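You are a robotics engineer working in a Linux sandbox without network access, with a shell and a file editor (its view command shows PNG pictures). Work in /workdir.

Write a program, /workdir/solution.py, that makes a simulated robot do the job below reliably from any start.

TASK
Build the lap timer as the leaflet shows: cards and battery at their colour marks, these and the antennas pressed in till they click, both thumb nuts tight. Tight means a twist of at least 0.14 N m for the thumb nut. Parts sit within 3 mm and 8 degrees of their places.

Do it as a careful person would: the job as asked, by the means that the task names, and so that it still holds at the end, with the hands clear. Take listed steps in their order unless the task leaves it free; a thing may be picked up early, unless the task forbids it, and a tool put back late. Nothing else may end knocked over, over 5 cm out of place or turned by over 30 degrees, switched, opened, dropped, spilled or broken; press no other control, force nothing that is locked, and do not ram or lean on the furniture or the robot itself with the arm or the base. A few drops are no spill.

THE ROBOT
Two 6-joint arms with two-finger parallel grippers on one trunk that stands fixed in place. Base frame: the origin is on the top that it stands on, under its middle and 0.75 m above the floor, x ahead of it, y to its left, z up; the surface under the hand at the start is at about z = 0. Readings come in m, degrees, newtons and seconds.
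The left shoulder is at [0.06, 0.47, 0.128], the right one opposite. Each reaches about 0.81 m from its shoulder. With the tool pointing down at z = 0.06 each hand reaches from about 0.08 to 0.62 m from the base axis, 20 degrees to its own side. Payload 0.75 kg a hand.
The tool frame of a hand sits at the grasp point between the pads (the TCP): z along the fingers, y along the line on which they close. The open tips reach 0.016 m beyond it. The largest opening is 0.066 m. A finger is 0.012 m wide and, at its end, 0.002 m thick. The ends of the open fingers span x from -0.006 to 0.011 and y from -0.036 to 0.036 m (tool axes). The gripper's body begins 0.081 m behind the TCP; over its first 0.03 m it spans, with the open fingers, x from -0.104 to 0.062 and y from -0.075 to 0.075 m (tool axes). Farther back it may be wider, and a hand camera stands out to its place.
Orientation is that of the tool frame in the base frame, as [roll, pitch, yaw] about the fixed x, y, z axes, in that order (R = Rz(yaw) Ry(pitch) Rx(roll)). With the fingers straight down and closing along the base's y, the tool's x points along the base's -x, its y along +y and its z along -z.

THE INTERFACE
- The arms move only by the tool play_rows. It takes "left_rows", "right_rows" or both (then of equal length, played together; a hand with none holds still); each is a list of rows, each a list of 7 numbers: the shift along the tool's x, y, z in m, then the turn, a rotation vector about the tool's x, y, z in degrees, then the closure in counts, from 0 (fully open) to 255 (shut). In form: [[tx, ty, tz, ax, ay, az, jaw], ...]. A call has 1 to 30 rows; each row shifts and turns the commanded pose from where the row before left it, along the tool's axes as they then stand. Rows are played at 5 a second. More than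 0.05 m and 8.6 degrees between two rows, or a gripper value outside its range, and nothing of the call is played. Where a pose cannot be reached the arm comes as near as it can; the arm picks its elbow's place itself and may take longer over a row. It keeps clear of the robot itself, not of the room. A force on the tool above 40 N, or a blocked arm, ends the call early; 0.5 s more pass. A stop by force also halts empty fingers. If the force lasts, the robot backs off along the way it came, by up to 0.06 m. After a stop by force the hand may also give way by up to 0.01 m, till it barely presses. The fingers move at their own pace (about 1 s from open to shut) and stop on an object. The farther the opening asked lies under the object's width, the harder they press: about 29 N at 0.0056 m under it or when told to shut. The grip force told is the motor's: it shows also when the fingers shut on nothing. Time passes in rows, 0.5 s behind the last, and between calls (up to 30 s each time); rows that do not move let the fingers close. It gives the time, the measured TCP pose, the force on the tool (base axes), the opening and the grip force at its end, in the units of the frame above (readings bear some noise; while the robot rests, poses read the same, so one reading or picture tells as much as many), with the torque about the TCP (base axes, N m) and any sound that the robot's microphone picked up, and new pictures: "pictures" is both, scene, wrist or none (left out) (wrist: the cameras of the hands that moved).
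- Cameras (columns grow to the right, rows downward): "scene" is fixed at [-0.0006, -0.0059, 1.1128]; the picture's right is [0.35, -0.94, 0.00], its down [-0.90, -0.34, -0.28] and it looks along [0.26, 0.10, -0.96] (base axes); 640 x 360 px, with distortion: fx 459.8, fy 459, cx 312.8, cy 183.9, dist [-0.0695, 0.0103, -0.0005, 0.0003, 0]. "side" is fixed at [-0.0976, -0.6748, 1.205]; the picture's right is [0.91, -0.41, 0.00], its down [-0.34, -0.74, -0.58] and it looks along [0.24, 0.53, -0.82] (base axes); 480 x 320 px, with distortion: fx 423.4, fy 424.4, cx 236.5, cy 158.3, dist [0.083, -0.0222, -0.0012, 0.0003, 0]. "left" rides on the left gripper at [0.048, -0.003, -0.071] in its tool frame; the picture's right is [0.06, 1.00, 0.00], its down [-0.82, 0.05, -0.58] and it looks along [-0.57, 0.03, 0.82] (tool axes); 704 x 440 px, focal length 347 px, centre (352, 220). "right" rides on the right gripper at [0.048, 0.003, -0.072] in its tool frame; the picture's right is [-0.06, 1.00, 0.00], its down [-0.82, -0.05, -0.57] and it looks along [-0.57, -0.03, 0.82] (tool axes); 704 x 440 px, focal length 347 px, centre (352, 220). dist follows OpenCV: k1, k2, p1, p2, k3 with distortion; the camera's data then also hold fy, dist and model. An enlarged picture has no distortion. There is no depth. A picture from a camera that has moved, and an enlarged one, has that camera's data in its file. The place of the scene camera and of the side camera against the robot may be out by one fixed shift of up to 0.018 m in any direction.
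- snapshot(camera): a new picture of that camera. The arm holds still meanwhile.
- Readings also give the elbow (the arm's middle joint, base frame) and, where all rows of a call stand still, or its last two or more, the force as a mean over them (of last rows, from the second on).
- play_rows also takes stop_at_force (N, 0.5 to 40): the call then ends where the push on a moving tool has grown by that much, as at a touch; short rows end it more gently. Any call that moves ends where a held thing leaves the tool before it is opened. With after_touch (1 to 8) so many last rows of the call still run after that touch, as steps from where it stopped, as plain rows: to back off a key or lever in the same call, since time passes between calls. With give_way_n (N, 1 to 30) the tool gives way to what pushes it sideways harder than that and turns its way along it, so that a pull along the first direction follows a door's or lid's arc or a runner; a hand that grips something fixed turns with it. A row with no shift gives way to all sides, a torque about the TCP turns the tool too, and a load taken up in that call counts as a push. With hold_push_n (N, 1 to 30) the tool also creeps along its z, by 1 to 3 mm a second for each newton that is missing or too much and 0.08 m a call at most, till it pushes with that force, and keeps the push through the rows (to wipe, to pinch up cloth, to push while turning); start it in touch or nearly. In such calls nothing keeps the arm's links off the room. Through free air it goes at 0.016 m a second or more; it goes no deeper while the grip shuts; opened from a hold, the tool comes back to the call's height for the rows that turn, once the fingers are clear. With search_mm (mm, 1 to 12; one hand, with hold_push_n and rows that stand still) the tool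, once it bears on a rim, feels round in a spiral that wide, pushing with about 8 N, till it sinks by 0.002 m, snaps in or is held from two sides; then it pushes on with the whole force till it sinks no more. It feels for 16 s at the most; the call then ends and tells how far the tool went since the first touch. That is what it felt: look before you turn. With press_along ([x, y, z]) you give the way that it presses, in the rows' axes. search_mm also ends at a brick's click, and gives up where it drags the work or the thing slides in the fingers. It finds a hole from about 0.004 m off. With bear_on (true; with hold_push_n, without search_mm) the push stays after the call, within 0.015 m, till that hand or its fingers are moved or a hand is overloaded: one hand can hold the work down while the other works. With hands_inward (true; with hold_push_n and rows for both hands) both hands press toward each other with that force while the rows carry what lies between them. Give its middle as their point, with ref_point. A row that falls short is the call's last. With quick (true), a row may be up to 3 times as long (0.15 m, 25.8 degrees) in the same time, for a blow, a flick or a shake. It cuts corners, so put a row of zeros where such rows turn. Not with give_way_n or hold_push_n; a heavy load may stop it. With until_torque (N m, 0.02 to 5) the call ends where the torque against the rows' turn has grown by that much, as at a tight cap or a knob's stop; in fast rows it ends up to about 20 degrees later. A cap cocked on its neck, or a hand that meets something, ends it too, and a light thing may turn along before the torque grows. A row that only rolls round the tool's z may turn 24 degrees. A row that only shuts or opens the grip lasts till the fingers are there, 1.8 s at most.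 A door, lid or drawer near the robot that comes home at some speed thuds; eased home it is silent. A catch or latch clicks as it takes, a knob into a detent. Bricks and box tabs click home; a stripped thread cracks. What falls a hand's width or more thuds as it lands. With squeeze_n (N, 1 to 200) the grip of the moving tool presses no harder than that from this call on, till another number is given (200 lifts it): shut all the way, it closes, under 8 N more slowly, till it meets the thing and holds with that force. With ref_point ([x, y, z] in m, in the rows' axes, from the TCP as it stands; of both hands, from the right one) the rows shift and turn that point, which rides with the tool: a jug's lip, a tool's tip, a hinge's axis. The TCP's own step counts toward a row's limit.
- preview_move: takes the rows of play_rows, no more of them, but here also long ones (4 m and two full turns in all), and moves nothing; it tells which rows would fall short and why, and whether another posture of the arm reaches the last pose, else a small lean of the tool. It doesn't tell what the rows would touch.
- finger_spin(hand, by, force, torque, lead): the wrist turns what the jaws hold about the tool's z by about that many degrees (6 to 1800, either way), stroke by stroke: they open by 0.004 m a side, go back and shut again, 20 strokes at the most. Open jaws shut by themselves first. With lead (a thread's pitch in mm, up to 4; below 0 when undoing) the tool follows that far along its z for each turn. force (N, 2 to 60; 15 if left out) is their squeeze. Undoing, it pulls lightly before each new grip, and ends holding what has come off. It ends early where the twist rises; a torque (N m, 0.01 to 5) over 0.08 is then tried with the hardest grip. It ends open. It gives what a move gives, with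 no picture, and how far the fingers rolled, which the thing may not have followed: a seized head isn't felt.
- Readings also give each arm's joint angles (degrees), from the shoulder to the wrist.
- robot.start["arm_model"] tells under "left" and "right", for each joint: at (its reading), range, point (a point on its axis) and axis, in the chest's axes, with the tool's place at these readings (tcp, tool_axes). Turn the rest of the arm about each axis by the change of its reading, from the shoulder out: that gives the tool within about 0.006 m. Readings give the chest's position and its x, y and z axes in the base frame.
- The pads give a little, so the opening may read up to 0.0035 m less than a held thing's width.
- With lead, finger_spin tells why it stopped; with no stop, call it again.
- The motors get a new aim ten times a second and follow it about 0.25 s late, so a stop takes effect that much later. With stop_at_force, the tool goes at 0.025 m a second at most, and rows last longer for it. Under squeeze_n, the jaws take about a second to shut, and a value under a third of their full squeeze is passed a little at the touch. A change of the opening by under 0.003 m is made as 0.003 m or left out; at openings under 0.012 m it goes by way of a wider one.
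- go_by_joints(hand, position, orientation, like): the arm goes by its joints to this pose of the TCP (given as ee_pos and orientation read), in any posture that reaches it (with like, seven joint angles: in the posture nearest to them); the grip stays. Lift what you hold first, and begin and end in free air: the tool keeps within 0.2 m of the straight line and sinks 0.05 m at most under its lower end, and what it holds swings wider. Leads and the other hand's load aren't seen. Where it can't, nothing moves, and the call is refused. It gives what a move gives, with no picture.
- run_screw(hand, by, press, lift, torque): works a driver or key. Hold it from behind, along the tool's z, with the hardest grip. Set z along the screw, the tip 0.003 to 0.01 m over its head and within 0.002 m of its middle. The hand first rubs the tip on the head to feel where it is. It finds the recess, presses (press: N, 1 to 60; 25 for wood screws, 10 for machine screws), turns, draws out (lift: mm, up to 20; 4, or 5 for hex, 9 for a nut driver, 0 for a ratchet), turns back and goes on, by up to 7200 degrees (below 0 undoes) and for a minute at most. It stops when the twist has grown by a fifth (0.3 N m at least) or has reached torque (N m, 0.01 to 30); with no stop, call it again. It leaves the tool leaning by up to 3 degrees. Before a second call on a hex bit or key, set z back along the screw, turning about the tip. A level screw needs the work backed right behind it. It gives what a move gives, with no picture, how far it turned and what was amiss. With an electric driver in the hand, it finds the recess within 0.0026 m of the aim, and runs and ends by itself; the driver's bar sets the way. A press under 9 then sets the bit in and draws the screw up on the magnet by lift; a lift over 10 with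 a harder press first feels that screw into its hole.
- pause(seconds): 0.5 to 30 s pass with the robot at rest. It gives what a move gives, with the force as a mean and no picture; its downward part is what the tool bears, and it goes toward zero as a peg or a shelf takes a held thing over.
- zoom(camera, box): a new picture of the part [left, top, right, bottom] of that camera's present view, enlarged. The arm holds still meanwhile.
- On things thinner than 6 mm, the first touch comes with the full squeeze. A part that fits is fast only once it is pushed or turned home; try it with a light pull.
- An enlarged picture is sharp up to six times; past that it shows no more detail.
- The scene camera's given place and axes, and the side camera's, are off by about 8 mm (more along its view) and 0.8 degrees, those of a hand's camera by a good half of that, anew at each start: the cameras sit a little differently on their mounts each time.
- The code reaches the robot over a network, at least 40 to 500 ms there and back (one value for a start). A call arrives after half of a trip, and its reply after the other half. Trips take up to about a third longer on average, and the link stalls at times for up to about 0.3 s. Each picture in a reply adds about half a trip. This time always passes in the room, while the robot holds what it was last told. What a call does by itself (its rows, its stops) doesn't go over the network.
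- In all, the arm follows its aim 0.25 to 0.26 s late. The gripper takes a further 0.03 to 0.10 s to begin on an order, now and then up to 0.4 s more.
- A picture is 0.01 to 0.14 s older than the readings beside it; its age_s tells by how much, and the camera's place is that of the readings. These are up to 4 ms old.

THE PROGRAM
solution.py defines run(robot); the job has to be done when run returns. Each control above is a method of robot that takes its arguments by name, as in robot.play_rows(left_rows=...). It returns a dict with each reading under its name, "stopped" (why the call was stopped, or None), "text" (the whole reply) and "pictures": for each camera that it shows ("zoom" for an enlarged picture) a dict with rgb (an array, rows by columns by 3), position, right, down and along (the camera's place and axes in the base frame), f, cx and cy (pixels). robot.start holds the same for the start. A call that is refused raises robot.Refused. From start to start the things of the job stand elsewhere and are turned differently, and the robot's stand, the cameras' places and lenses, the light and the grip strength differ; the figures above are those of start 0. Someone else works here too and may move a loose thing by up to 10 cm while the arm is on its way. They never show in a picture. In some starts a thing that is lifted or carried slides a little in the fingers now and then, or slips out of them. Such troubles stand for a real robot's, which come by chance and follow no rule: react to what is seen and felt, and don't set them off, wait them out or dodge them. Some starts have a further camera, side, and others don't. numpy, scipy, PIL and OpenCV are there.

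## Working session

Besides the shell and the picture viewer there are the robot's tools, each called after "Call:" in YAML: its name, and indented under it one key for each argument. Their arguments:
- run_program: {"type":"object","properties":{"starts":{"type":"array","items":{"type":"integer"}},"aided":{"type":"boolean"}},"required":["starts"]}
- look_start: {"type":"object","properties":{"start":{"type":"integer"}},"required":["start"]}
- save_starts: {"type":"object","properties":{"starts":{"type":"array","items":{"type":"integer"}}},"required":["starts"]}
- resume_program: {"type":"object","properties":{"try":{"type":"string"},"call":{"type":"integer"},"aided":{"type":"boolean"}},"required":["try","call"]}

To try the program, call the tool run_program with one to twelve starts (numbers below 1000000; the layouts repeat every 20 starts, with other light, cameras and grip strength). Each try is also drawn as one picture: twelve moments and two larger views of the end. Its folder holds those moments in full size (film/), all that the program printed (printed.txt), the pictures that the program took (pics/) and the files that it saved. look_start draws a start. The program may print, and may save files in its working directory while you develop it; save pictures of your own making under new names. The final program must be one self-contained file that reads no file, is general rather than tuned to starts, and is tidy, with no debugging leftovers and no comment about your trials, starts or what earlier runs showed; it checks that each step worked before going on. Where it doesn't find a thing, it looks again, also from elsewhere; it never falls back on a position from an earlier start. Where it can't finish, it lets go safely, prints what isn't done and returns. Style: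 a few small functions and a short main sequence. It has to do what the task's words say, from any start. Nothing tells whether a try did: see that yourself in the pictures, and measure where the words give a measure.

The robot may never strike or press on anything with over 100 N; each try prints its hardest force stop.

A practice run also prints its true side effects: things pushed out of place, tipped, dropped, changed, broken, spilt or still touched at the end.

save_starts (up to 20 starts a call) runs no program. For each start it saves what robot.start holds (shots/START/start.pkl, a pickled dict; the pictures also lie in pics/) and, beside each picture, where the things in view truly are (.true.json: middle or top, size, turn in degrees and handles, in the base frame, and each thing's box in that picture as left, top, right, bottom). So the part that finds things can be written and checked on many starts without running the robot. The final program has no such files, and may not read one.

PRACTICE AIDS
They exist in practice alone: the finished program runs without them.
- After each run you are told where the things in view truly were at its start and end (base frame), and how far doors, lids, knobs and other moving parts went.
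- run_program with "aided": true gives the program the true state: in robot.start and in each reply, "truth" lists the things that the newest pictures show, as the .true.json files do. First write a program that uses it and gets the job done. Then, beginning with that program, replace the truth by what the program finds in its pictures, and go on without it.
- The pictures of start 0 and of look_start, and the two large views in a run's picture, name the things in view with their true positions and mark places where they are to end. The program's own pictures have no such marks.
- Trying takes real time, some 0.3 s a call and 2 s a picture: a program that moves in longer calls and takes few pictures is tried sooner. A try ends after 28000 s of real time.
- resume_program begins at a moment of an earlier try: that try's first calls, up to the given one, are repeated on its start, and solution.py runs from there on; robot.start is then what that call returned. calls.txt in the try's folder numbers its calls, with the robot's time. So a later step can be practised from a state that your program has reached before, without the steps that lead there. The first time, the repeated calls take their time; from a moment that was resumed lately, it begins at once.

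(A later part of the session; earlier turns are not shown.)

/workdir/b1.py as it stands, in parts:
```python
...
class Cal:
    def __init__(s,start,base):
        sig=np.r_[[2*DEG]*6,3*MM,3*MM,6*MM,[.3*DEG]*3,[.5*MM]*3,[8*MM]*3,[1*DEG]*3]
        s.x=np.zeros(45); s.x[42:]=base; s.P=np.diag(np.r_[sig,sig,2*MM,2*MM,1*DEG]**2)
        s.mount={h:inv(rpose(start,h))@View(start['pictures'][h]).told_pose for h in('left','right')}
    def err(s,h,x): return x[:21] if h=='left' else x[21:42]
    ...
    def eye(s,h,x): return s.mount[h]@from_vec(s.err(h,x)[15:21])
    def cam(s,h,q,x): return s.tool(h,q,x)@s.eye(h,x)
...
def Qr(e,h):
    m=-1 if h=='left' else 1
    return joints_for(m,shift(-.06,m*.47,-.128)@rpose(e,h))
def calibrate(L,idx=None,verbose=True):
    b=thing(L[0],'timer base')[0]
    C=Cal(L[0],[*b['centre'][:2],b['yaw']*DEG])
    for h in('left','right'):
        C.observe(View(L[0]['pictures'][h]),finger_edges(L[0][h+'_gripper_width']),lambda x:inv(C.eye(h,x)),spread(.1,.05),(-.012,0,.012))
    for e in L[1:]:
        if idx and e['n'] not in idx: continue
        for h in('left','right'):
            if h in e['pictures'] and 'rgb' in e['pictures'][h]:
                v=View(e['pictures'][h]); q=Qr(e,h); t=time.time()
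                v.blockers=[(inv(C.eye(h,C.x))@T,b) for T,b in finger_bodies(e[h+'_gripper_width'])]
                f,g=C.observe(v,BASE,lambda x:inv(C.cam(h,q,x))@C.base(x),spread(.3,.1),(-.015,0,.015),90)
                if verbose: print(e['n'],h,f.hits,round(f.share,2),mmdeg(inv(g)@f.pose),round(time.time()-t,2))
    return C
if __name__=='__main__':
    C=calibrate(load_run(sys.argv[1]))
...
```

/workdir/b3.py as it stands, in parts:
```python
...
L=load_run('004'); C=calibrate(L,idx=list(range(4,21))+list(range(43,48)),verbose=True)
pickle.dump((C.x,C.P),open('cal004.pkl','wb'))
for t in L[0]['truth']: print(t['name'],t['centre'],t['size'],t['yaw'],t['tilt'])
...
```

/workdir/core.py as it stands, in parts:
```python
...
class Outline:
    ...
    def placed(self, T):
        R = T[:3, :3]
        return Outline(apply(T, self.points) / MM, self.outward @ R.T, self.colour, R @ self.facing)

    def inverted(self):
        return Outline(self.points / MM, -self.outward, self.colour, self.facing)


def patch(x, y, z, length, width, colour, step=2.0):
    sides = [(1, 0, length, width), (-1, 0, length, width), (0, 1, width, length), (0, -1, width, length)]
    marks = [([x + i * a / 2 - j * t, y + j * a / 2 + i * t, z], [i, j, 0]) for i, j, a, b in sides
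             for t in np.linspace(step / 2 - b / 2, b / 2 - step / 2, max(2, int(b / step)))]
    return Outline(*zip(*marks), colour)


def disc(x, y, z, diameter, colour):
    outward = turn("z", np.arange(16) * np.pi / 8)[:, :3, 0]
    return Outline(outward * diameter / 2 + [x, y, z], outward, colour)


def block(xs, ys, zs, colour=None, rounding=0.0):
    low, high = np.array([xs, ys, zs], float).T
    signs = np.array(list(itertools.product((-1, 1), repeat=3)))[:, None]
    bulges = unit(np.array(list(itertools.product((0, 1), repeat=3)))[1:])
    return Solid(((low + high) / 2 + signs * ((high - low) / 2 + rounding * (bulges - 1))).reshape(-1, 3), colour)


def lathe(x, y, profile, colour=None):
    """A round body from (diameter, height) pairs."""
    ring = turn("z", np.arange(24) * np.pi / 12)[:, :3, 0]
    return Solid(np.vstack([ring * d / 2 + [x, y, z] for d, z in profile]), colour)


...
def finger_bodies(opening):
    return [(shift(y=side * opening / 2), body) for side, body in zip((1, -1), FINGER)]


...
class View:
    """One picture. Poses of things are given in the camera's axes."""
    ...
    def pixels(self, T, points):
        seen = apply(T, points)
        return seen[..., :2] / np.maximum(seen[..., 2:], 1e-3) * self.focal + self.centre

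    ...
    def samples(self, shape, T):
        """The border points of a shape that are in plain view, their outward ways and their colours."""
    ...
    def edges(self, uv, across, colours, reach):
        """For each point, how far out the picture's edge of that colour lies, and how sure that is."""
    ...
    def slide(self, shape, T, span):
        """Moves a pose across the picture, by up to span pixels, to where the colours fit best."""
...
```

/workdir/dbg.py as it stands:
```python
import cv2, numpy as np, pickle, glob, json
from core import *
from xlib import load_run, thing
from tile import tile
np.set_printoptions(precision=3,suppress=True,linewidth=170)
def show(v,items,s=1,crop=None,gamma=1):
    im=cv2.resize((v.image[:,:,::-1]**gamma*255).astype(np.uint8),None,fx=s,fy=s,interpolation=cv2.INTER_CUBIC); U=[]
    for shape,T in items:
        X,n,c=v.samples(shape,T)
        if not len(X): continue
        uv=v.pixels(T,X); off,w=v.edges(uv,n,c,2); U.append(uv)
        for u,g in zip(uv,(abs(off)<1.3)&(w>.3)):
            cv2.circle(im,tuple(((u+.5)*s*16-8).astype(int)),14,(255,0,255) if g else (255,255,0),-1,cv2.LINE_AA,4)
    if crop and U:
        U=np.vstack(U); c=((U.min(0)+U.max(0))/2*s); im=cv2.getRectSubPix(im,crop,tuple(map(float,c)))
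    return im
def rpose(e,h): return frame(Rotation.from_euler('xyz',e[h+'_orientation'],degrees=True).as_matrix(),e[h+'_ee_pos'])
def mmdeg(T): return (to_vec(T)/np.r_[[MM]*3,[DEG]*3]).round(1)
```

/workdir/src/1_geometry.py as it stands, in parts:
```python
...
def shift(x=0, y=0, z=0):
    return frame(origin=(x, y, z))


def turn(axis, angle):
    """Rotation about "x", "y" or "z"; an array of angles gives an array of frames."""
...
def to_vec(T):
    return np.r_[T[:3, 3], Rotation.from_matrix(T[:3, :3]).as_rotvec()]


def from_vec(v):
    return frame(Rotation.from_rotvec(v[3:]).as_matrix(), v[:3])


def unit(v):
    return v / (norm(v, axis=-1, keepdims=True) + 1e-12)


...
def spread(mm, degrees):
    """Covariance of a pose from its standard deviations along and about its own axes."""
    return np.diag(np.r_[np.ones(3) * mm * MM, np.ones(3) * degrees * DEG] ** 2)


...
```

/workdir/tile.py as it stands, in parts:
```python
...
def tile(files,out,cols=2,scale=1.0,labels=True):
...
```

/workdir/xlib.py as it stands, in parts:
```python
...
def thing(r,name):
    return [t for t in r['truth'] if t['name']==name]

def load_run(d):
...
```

View /workdir/v/a.png

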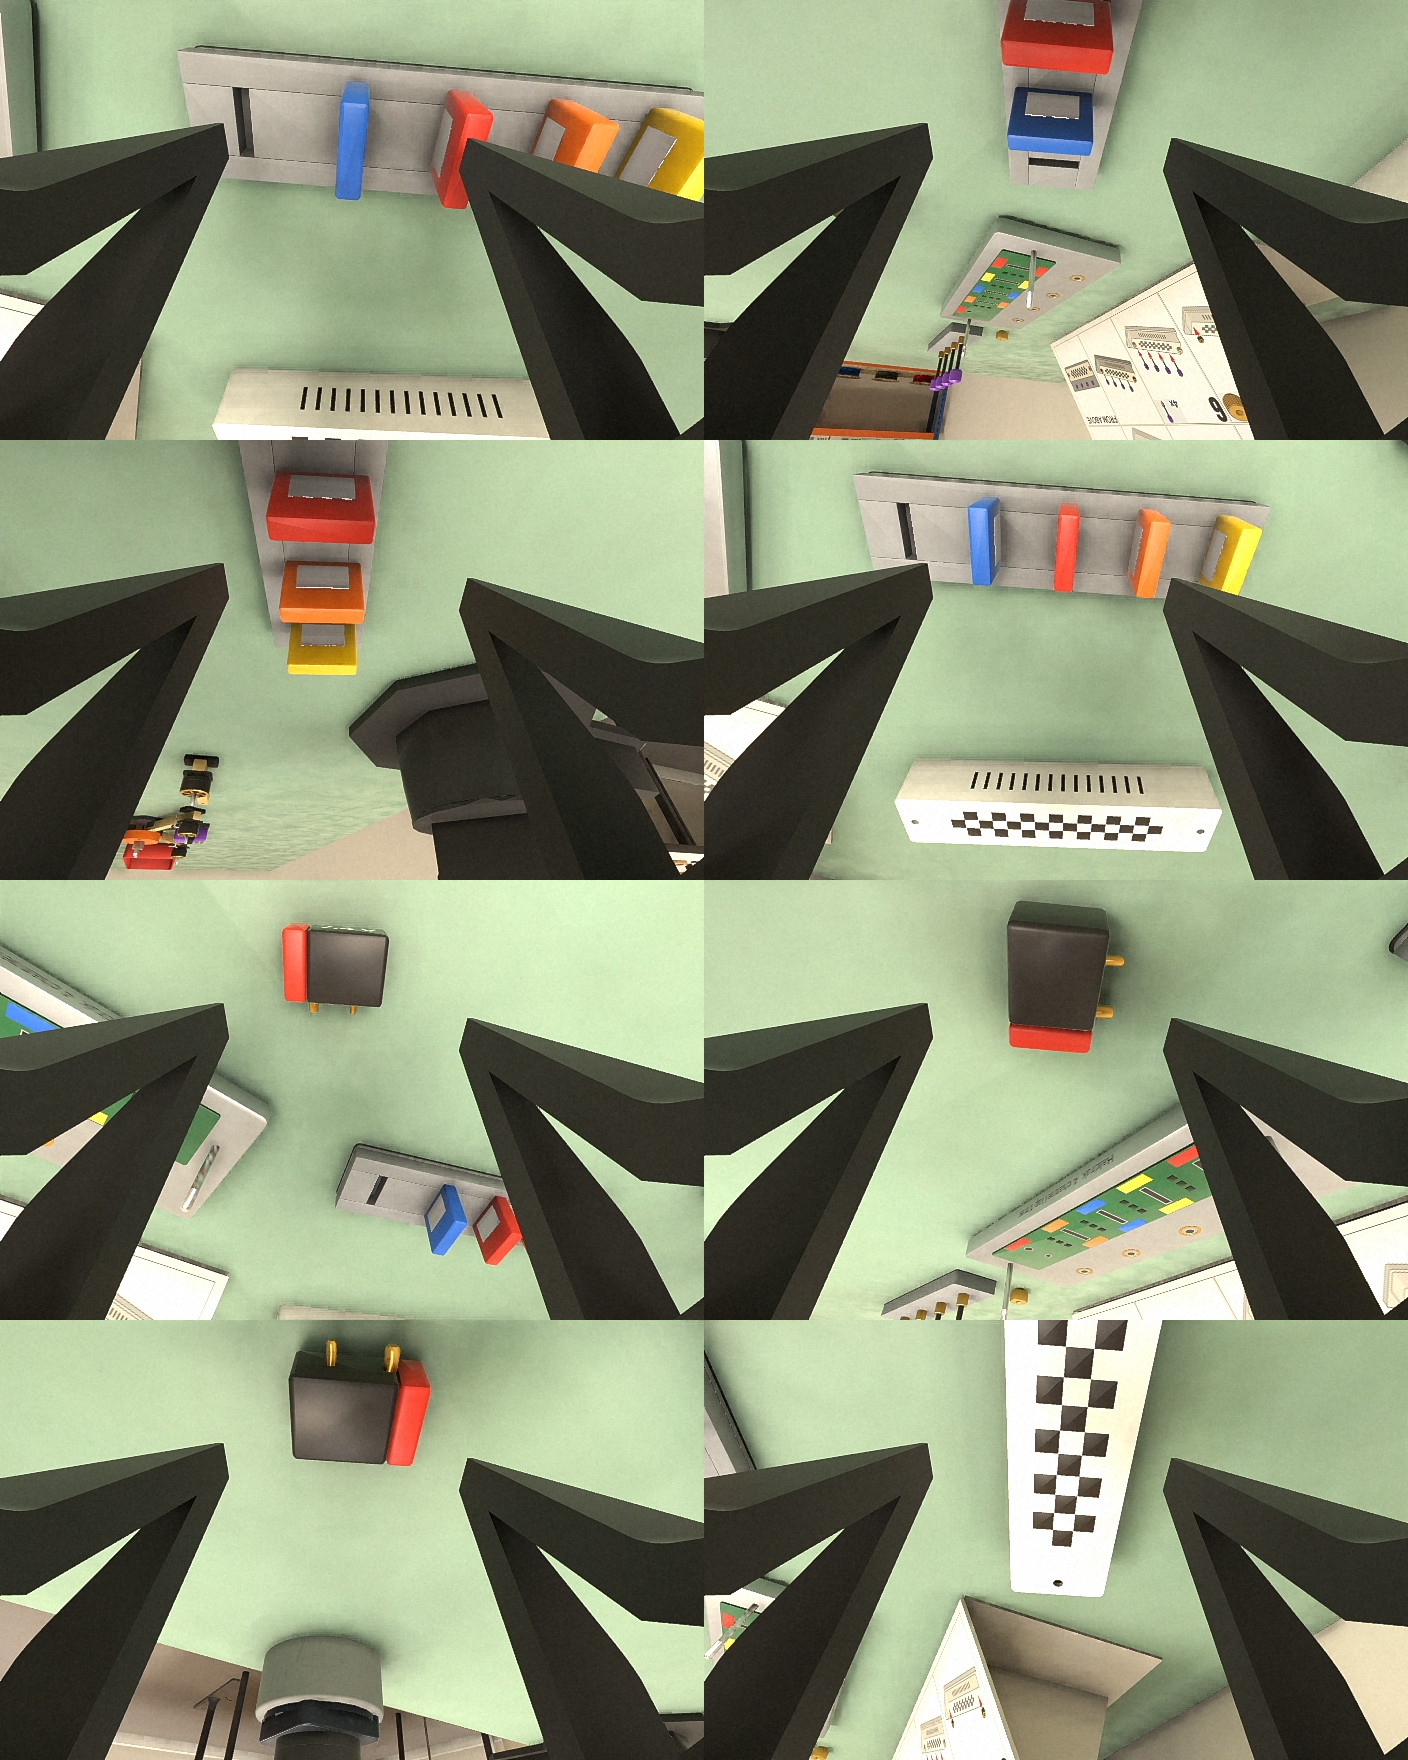

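```bash
cd /workdir && cat > b4.py <<'E'
from b1 import *
from scipy.optimize import minimize
L=load_run('004'); b=thing(L[0],'timer base')[0]; C=Cal(L[0],[0,0,0]); C.x,C.P=pickle.load(open('cal004.pkl','rb'))
def getview(n):
    e=L[n]; h=list(e['pictures'])[0]; v=View(e['pictures'][h]); q=Qr(e,h)
    v.blockers=[(inv(C.eye(h,C.x))@T,b) for T,b in finger_bodies(e[h+'_gripper_width'])]
    v.cam=C.cam(h,q,C.x); return v
def ba(make,p0,sig,T0,ns,name,free=spread(3,1.5),slack=spread(.25,.08),others=(),s=3,crop=(600,600),iters=6):
    V=[getview(n) for n in ns]; keys=list(p0); p=np.array([p0[k] for k in keys],float); sig=np.array([sig.get(k,.5) for k in keys]); P0=p.copy()
    mk=lambda p: make(**dict(zip(keys,p)))
    T=T0.copy()
    for v in V: v.blockers+=[(inv(v.cam)@To,so) for To,so in others]
    for v in V[:3]:
        g=inv(v.cam)@T; f=v.fit(mk(p),g,free,v.slide(mk(p),g,30))
        if f.share>.4: T=v.cam@f.pose
    D=np.zeros((len(V),6))
    from scipy.optimize import least_squares
    from scipy.spatial import cKDTree
    for it in range(iters):
        sh=mk(p); obs=[]
        for v,d in zip(V,D):
            Tv=inv(v.cam)@T@from_vec(d); X,n,c=v.samples(sh,Tv)
            if len(X)<5: obs.append(None); continue
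            uv=v.pixels(Tv,X); off,w=v.edges(uv,n,c,[8,5,3,3,2,2,2,2][it]); obs.append((X,n,uv+off[:,None]*n,w,uv,c))
        # shape jacobian by nearest sample
        rows=[];rhs=[];m=len(p)+6+6*len(V); shs=[mk(p+.15*d) for d in np.eye(len(p))]
        for k,(v,d,o) in enumerate(zip(V,D,obs)):
            if o is None: continue
            X,n,goal,w,uv,c=o; Tv=inv(v.cam)@T@from_vec(d); J=np.zeros((len(X),m))
            for j,s2 in enumerate(shs):
                X2,n2,c2=v.samples(s2,Tv); u2=v.pixels(Tv,X2); i=cKDTree(np.c_[u2,10*n2]).query(np.c_[uv,10*n])[1]
                J[:,j]=(((u2[i]-uv)*unit(n+n2[i])).sum(1)/.15).clip(-6,6)*(c2[i]==c)*(norm(u2[i]-uv,axis=1)<4)
            for j in range(6):
                J[:,len(p)+j]=J[:,len(p)+6+6*k+j]=((v.pixels(Tv@from_vec(np.eye(6)[j]*1e-6),X)-uv)*n).sum(1)/1e-6
            e=((goal-uv)*n).sum(1); W=np.sqrt(w/(1+(e/[4,2,1.5,1,.8,.8,.8,.8][it])**2)**2)
            rows.append(J*W[:,None]); rhs.append(e*W)
        pr=np.r_[sig,np.sqrt(np.diag(free)),np.tile(np.sqrt(np.diag(slack)),len(V))]
        cur=np.r_[p-P0,to_vec(inv(T0)@T),D.ravel()]
        A=np.vstack(rows+[np.diag(1/pr)]); dx=np.linalg.lstsq(A*pr,np.r_[np.concatenate(rhs),-cur/pr],rcond=None)[0]*pr
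        p+=dx[:len(p)]; T=T@from_vec(dx[len(p):len(p)+6]); D+=dx[len(p)+6:].reshape(-1,6)
    sd=np.sqrt(np.diag(inv(A.T@A)))
    print(name,{k:f'{a:.2f}+-{b:.2f}' for k,a,b in zip(keys,p,sd)},'pose',mmdeg(inv(T0)@T),'z',T[2,3].round(4)); print('  slack',[mmdeg(from_vec(d))[:3] for d in D])
    return [show(v,[(mk(p),inv(v.cam)@T@from_vec(d))],s,crop) for v,d in zip(V,D)]
def card(colour):
    def make(t,l,h,r,sw,s0,s1):
        sh=[block((-t/2,t/2),(-l/2,l/2),(0,h),colour,r)]
        for k in(1,-1): sh.append(patch(-k*(s0+s1)/2,0,t/2+.3,s1-s0,sw,colour).inverted().placed(turn('y',k*np.pi/2)))
        return sh
    return make
if __name__=='__main__':
    ims=[]
    P={'yellow':(.238,.379),'orange':(.251,.344),'red':(.265,.308),'blue':(.279,.273)}
    Ts={c:shift(*p,.014)@turn('z',-69*DEG) for c,p in P.items()}
    for c in('red','blue','orange'):
        r=ba(card(c),dict(t=8,l=34,h=30,r=1,sw=22,s0=8,s1=22),dict(sw=3,s0=3,s1=3,h=.1),Ts[c],range(21,27),c,others=[(T,block((-4,4),(-17,17),(0,30))) for k,T in Ts.items() if k!=c],crop=(450,450))
        if c=='red': ims+=r
    def battery(t,l,h,r,cap,ct,ch,d1,d2,y1,y2,pl):
        return [block((-t/2,t/2),(-l/2+cap,l/2),(0,h),'dark',r),block((-t/2-ct,t/2+ct),(-l/2,-l/2+cap),(-ch,h+ch),'red',r),
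                lathe(0,y1,[(d1,0),(d1,-pl+1),(d1-1.5,-pl)],'brass'),lathe(0,y2,[(d2,0),(d2,-pl+1),(d2-1.5,-pl)],'brass')]
    for sgn in(1,-1):
      for yaw in (-56,124):
        T=shift(.203,.129,.011)@turn('z',(yaw-90)*DEG)@turn('y',sgn*np.pi/2)@shift(z=-.0115)
        v=getview(27); p=dict(t=22,l=44,h=30,r=1.5,cap=10,ct=0,ch=0,d1=4.5,d2=3,y1=-9.5,y2=9.5,pl=7)
        f=v.fit(battery(**p),inv(v.cam)@T,spread(2,1)); print(sgn,yaw,f.share)
        if f.share>.6: Tb=T
    ims+=ba(battery,p,dict(cap=2,y1=2,y2=2),Tb,range(27,32),'battery',crop=(450,450),s=2.5)
    tile(ims,'v/a.png',4,1)
E
python3 b4.py
```

```text
red {'t': '8.29+-0.08', 'l': '33.64+-0.11', 'h': '29.99+-0.10', 'r': '0.52+-0.16', 'sw': '21.95+-0.14', 's0': '3.69+-0.28', 's1': '18.14+-0.21'} pose [ 0.7  1.4 -4.6  0.7 -0.4  0. ] z 0.0094
  slack [array([-0.1,  0. , -0. ]), array([0.1, 0.1, 0. ]), array([ 0. , -0.1,  0.1]), array([-0. , -0.1, -0.1]), array([0. , 0.2, 0.1]), array([-0. , -0.1, -0. ])]
blue {'t': '8.31+-0.09', 'l': '33.69+-0.15', 'h': '29.99+-0.10', 'r': '0.91+-0.19', 'sw': '21.84+-0.22', 's0': '4.09+-0.46', 's1': '18.17+-0.25'} pose [ 0.4  0.9 -4.4  0.5  0.4  0.4] z 0.0096
  slack [array([0.1, 0.1, 0. ]), array([ 0.1,  0.1, -0. ]), array([-0. , -0.1,  0. ]), array([-0.1, -0.1, -0. ]), array([-0.,  0., -0.]), array([-0.,  0., -0.])]
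orange {'t': '8.60+-0.16', 'l': '33.75+-0.16', 'h': '30.01+-0.10', 'r': '0.94+-0.19', 'sw': '21.90+-0.18', 's0': '4.09+-0.23', 's1': '17.97+-0.28'} pose [ 1.1  1.4 -4.7  0.9 -0.6  0.1] z 0.0093
  slack [array([-0. ,  0.1,  0. ]), array([0., 0., 0.]), array([-0.,  0.,  0.]), array([ 0. , -0.1, -0.1]), array([0.1, 0.1, 0.1]), array([-0., -0.,  0.])]
1 -56 0.1524390243902439
1 124 0.23214285714285715
-1 -56 0.0
-1 124 0.7358490566037735
battery {'t': '22.09+-0.30', 'l': '43.97+-0.13', 'h': '29.62+-0.12', 'r': '1.72+-0.14', 'cap': '9.62+-0.07', 'ct': '-0.18+-0.17', 'ch': '0.11+-0.08', 'd1': '4.08+-0.16', 'd2': '2.62+-0.13', 'y1': '-9.47+-0.11', 'y2': '9.55+-0.09', 'pl': '7.10+-0.13'} pose [-4.5 -1.8 -0.6  0.2 -1.  -0.2] z 0.0065
  slack [array([-0. , -0.1, -0. ]), array([-0.1,  0. , -0. ]), array([ 0.1, -0.1, -0.1]), array([-0.1, -0. ,  0. ]), array([0. , 0.2, 0.1])]
```

View /workdir/v/a.png

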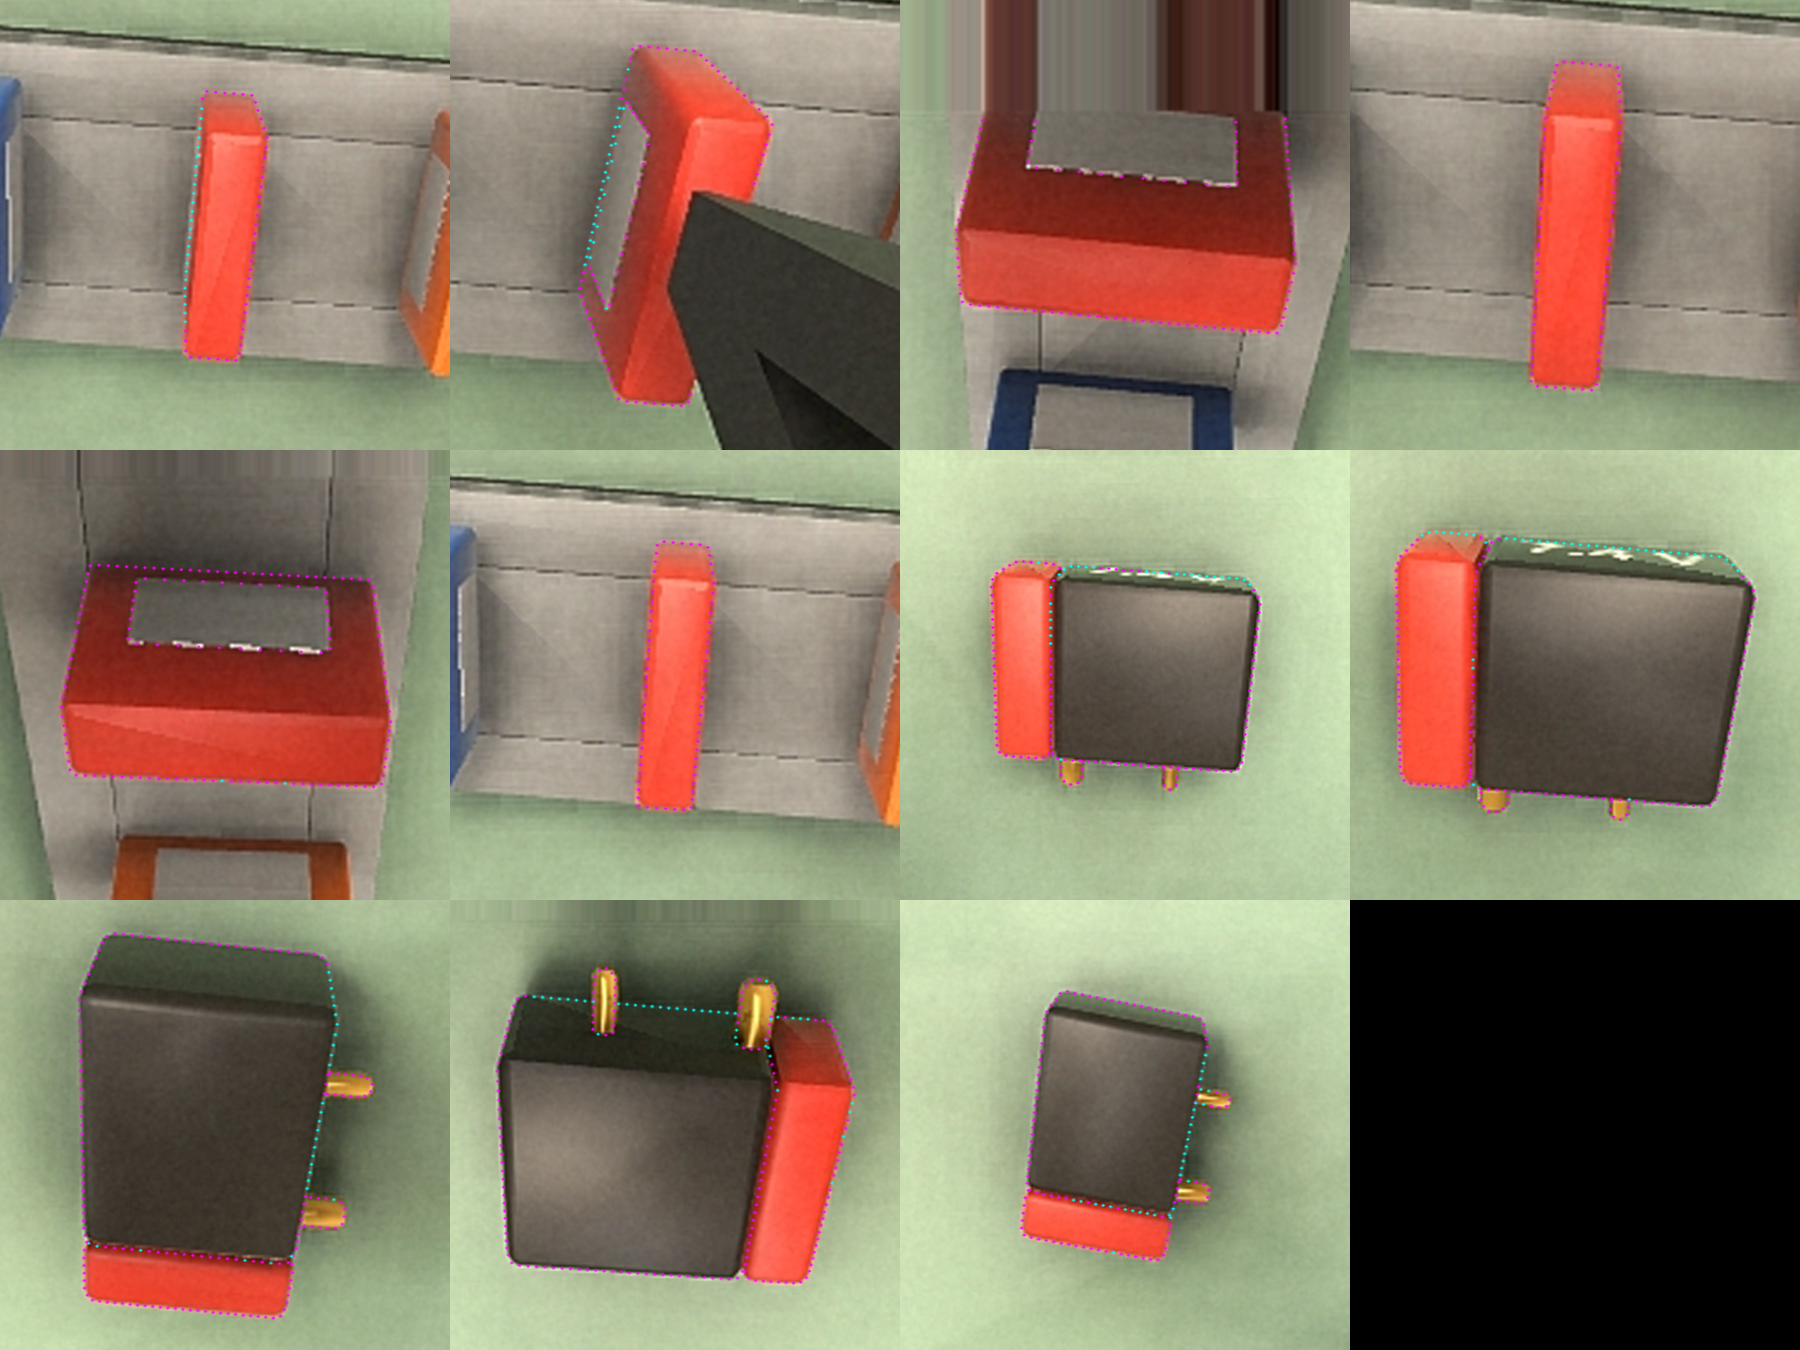

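```bash
cd /workdir && cat > b5.py <<'E'
from b4 import *
C.x[8]+=.0045; C.x[29]+=.0045
ims=[]
def nut(d,h,c,hole): return [lathe(0,0,[(d-2*c,0),(d,c),(d,h-c),(d-2*c,h)],'brass'),disc(0,0,h,hole,'dark')]
ims+=ba(nut,dict(d=20,h=13,c=.5,hole=6),dict(d=.1,h=.2),shift(.124,-.289,0),(40,41),'nut',crop=(450,450),s=4)
def ant(d,z0,z1,z2,dt,c,rod,col,ch):
    return [lathe(0,0,[(d-2*c,z0),(d,z0+c),(d,z1),(dt,z2)],'purple'),lathe(0,0,[(rod,ch),(rod,z0)],'dark'),lathe(0,0,[(col,0),(col,ch)],'brass')]
for p in ((.340,-.253),(.337,-.301)):
    r=ba(ant,dict(d=18,z0=48,z1=63,z2=66,dt=13,c=1,rod=5,col=11,ch=8),dict(d=.1,z0=3,z1=2,z2=.2,dt=2,col=1,ch=2),shift(*p,.014),(37,38,39),'ant',crop=(450,450),s=2.5)
ims+=r
def cover(l,w,h,r,sq,hx,hd):
    sh=[block((-l/2,l/2),(-w/2,w/2),(0,h),'pale',r)]
    sh+=[patch(i*sq,j*sq,h+.1,sq,sq,'dark',3) for i in range(-7,8) for j in(-1,0,1) if (i+j)%2]
    return sh+[disc(k*hx,0,h,hd,'dark') for k in(1,-1)]
ims+=ba(cover,dict(l=244,w=58,h=39,r=1,sq=10,hx=112,hd=6),dict(h=.2),shift(.461,.395,0)@turn('z',115*DEG),(32,33,34,35,21,26),'cover',crop=(900,450),s=1.6)
tile(ims[:5],'v/a.png',4,1); tile(ims[5:],'v/b.png',2,1)
E
python3 b5.py
```

```text
nut {'d': '19.91+-0.10', 'h': '12.97+-0.20', 'c': '0.66+-0.35', 'hole': '6.26+-0.38'} pose [ 1.2  0.9 -4.5 -0.  -1.8  0.2] z -0.0045
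  slack [array([-0.2,  0. , -0.1]), array([0.2, 0. , 0.1])]
ant {'d': '17.98+-0.08', 'z0': '49.02+-0.55', 'z1': '63.01+-0.47', 'z2': '65.99+-0.20', 'dt': '12.54+-1.06', 'c': '1.04+-0.45', 'rod': '5.81+-0.10', 'col': '11.51+-0.17', 'ch': '10.46+-0.53'} pose [-0.7 -1.7  0.4 -0.3 -0.  -0.3] z 0.0144
  slack [array([-0. , -0.3, -0. ]), array([-0.1,  0.7,  0.1]), array([ 0.1, -0.5, -0. ])]
ant {'d': '17.95+-0.08', 'z0': '49.59+-0.63', 'z1': '63.60+-0.44', 'z2': '66.05+-0.19', 'dt': '13.79+-1.02', 'c': '1.04+-0.49', 'rod': '5.81+-0.10', 'col': '11.45+-0.16', 'ch': '11.07+-0.37'} pose [-0.1 -1.7  0.2 -0.3 -0.1  0.2] z 0.0142
  slack [array([-0.1, -0.1, -0. ]), array([-0. ,  0.4, -0.1]), array([ 0.1, -0.3,  0.1])]
cover {'l': '243.95+-0.47', 'w': '57.83+-0.39', 'h': '39.04+-0.20', 'r': '1.16+-0.46', 'sq': '10.19+-0.03', 'hx': '112.00+-0.50', 'hd': '6.00+-0.50'} pose [ 0.9 -0.6 12.6 -0.6 -0.1  0.3] z 0.0126
  slack [array([ 0.1, -0. ,  0.2]), array([-0.2, -0.1,  0. ]), array([ 1.5,  0.5, -0.6]), array([ 0. , -0.1,  0. ]), array([-0.7, -0.1,  0.3]), array([-0.6, -0.2,  0.3])]
```

View /workdir/v/a.png

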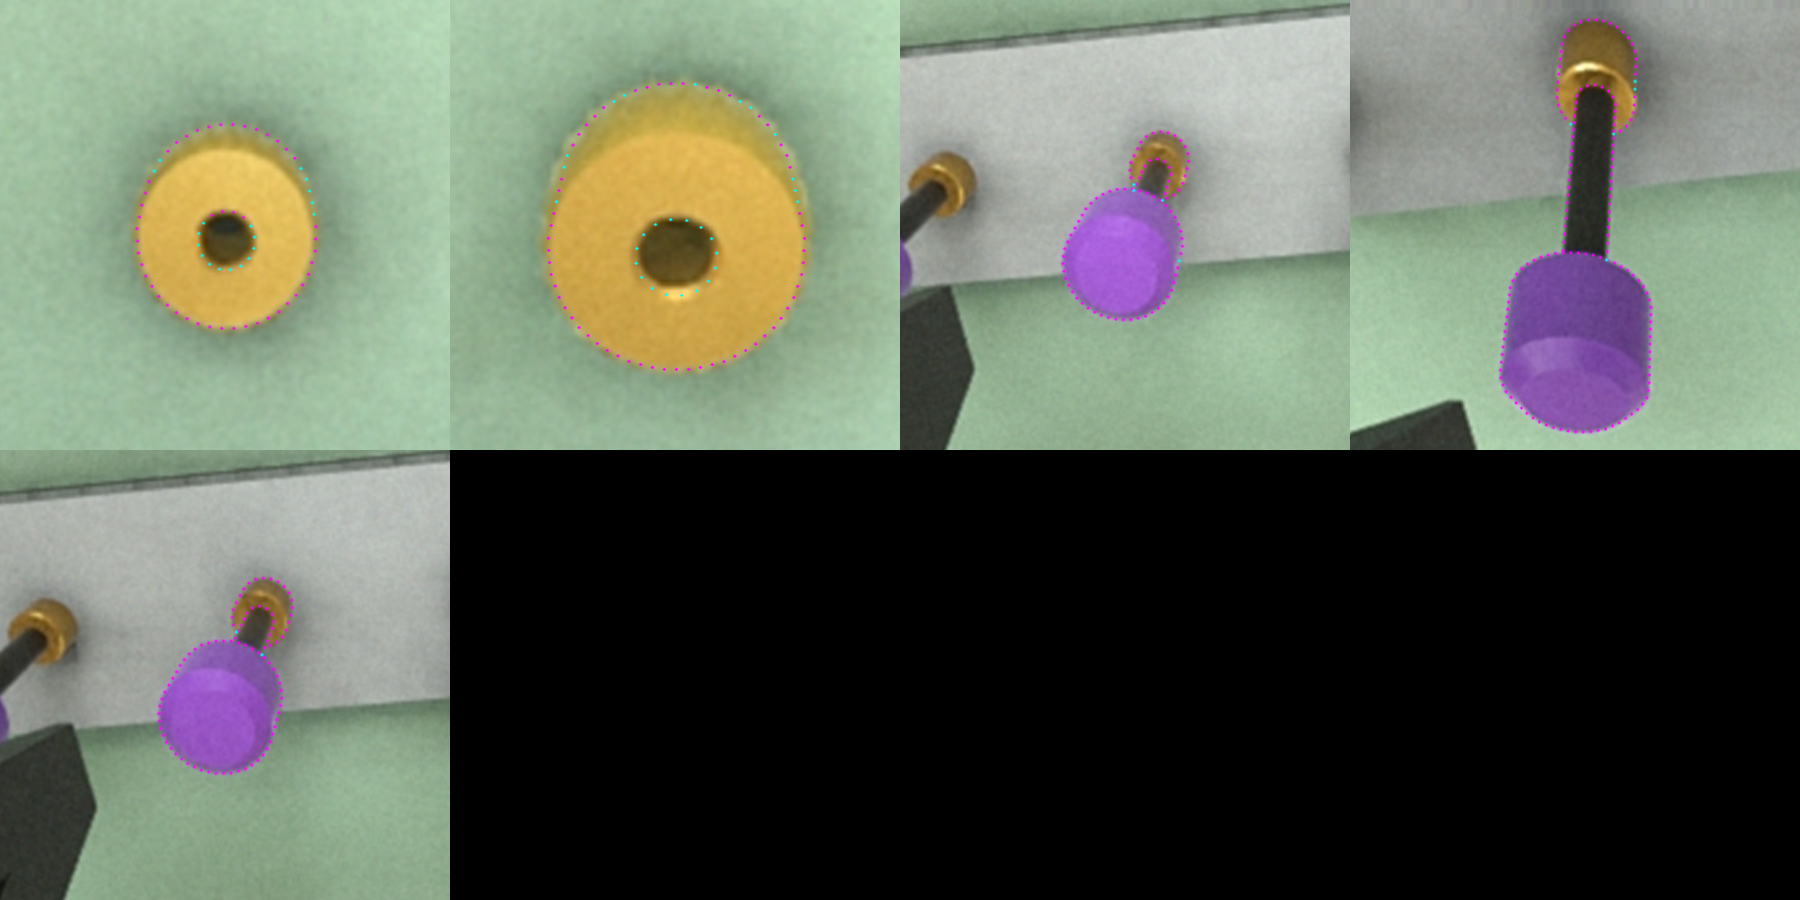

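View /workdir/v/b.png

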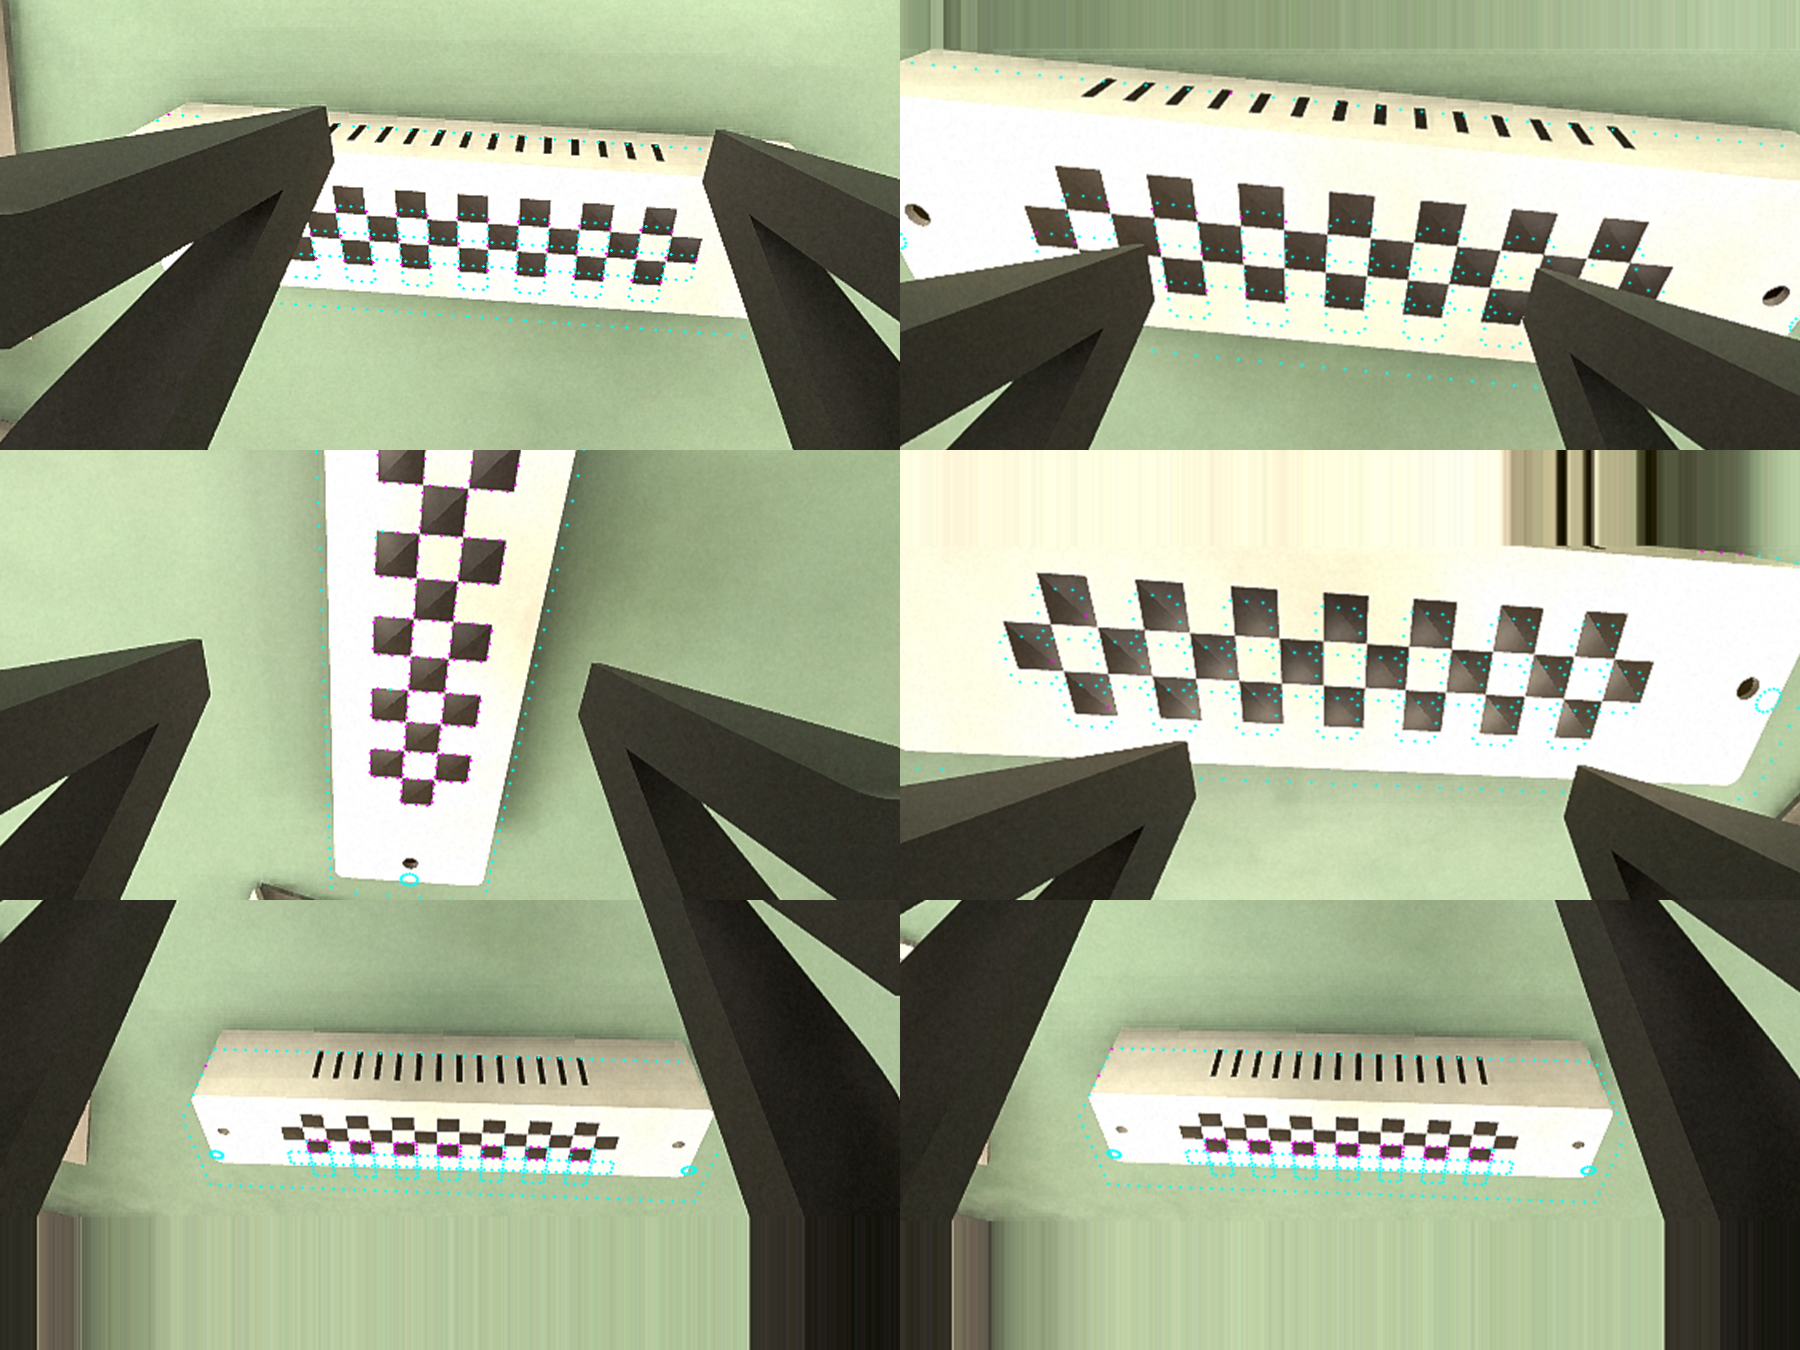

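```bash
cd /workdir && cat > b5.py <<'E'
from b4 import *
C.x[8]+=.0045; C.x[29]+=.0045
ims=[]
def cover(l,w,h,r,sq,hx,hd):
    sh=[block((-l/2,l/2),(-w/2,w/2),(0,h),'pale',r)]
    sh+=[patch(i*sq,j*sq,h+.1,sq,sq,'dark',3) for i in range(-7,8) for j in(-1,0,1) if (i+j)%2]
    return sh+[disc(k*hx,0,h,hd,'any') for k in(1,-1)]
ims+=ba(cover,dict(l=244,w=58,h=39,r=1,sq=11,hx=112,hd=6),dict(h=.2),shift(.461,.395,0)@turn('z',115*DEG),(33,34,35,32,21,26),'cover',crop=(900,450),s=1.6)[:4]
def base(l,w,z0,z1,r,sx,sd,st,pz):
    return [b.placed(shift(z=.0045)) for b in BASE]+[block((-l/2,l/2),(-w/2,w/2),(z0,z1),'any',r)]+[lathe(k*sx,-18,[(sd,z1),(sd,st-1),(sd-2,st)],'any') for k in(1,-1)]
ims+=ba(base,dict(l=256,w=112,z0=2,z1=16,r=2,sx=112,sd=5,st=66,pz=0),dict(z0=3,z1=2,r=2,st=5,sx=.2),C.base(C.x),list(range(4,19))+[43,44,45,27,28,29,31],'base',crop=(900,450),s=1.6,iters=8)[-8:-4]
tile(ims,'v/b.png',2,1)
E
python3 b5.py
```

```text
cover {'l': '244.25+-0.35', 'w': '58.23+-0.19', 'h': '38.95+-0.15', 'r': '0.35+-0.26', 'sq': '10.99+-0.01', 'hx': '111.93+-0.11', 'hd': '6.11+-0.10'} pose [-0.6 -0.4  1.  -0.3 -0.   0.2] z 0.001
  slack [array([ 0.1, -0. , -0. ]), array([ 0.1, -0. , -0. ]), array([-0.1,  0. ,  0. ]), array([-0.1, -0. ,  0.1]), array([ 0. , -0. ,  0.1]), array([-0. ,  0.1, -0.1])]
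base {'l': '254.99+-0.32', 'w': '113.04+-0.31', 'z0': '2.02+-0.25', 'z1': '15.34+-0.21', 'r': '-0.16+-0.16', 'sx': '111.90+-0.05', 'sd': '4.31+-0.03', 'st': '62.81+-0.10', 'pz': '0.00+-0.50'} pose [-0.  0. -0.  0.  0.  0.] z -0.0
  slack [array([ 0. ,  0.2, -0.1]), array([-0.1,  0.1,  0.2]), array([-0.1, -0.1,  0.1]), array([ 0.1, -0. ,  0.1]), array([-0. , -0.2, -0.1]), array([ 0.1,  0.1, -0. ]), array([ 0.1, -0. , -0.1]), array([ 0.1, -0. , -0. ]), array([-0. , -0.2, -0.2]), array([ 0. , -0.1,  0.1]), array([ 0.2,  0.1, -0.1]), array([ 0.1, -0. , -0.1]), array([-0.1,  0.2,  0.2]), array([ 0. , -0.1,  0.2]), array([ 0. , -0.1,  0. ]), array([0. , 0.3, 0. ]), array([ 0., -0., -0.]), array([-0., -0., -0.]), array([-0.1, -0.1, -0.2]), array([-0.2,  0. ,  0.1]), array([-0.2,  0.2, -0. ]), array([-0.1, -0.2, -0. ])]
```

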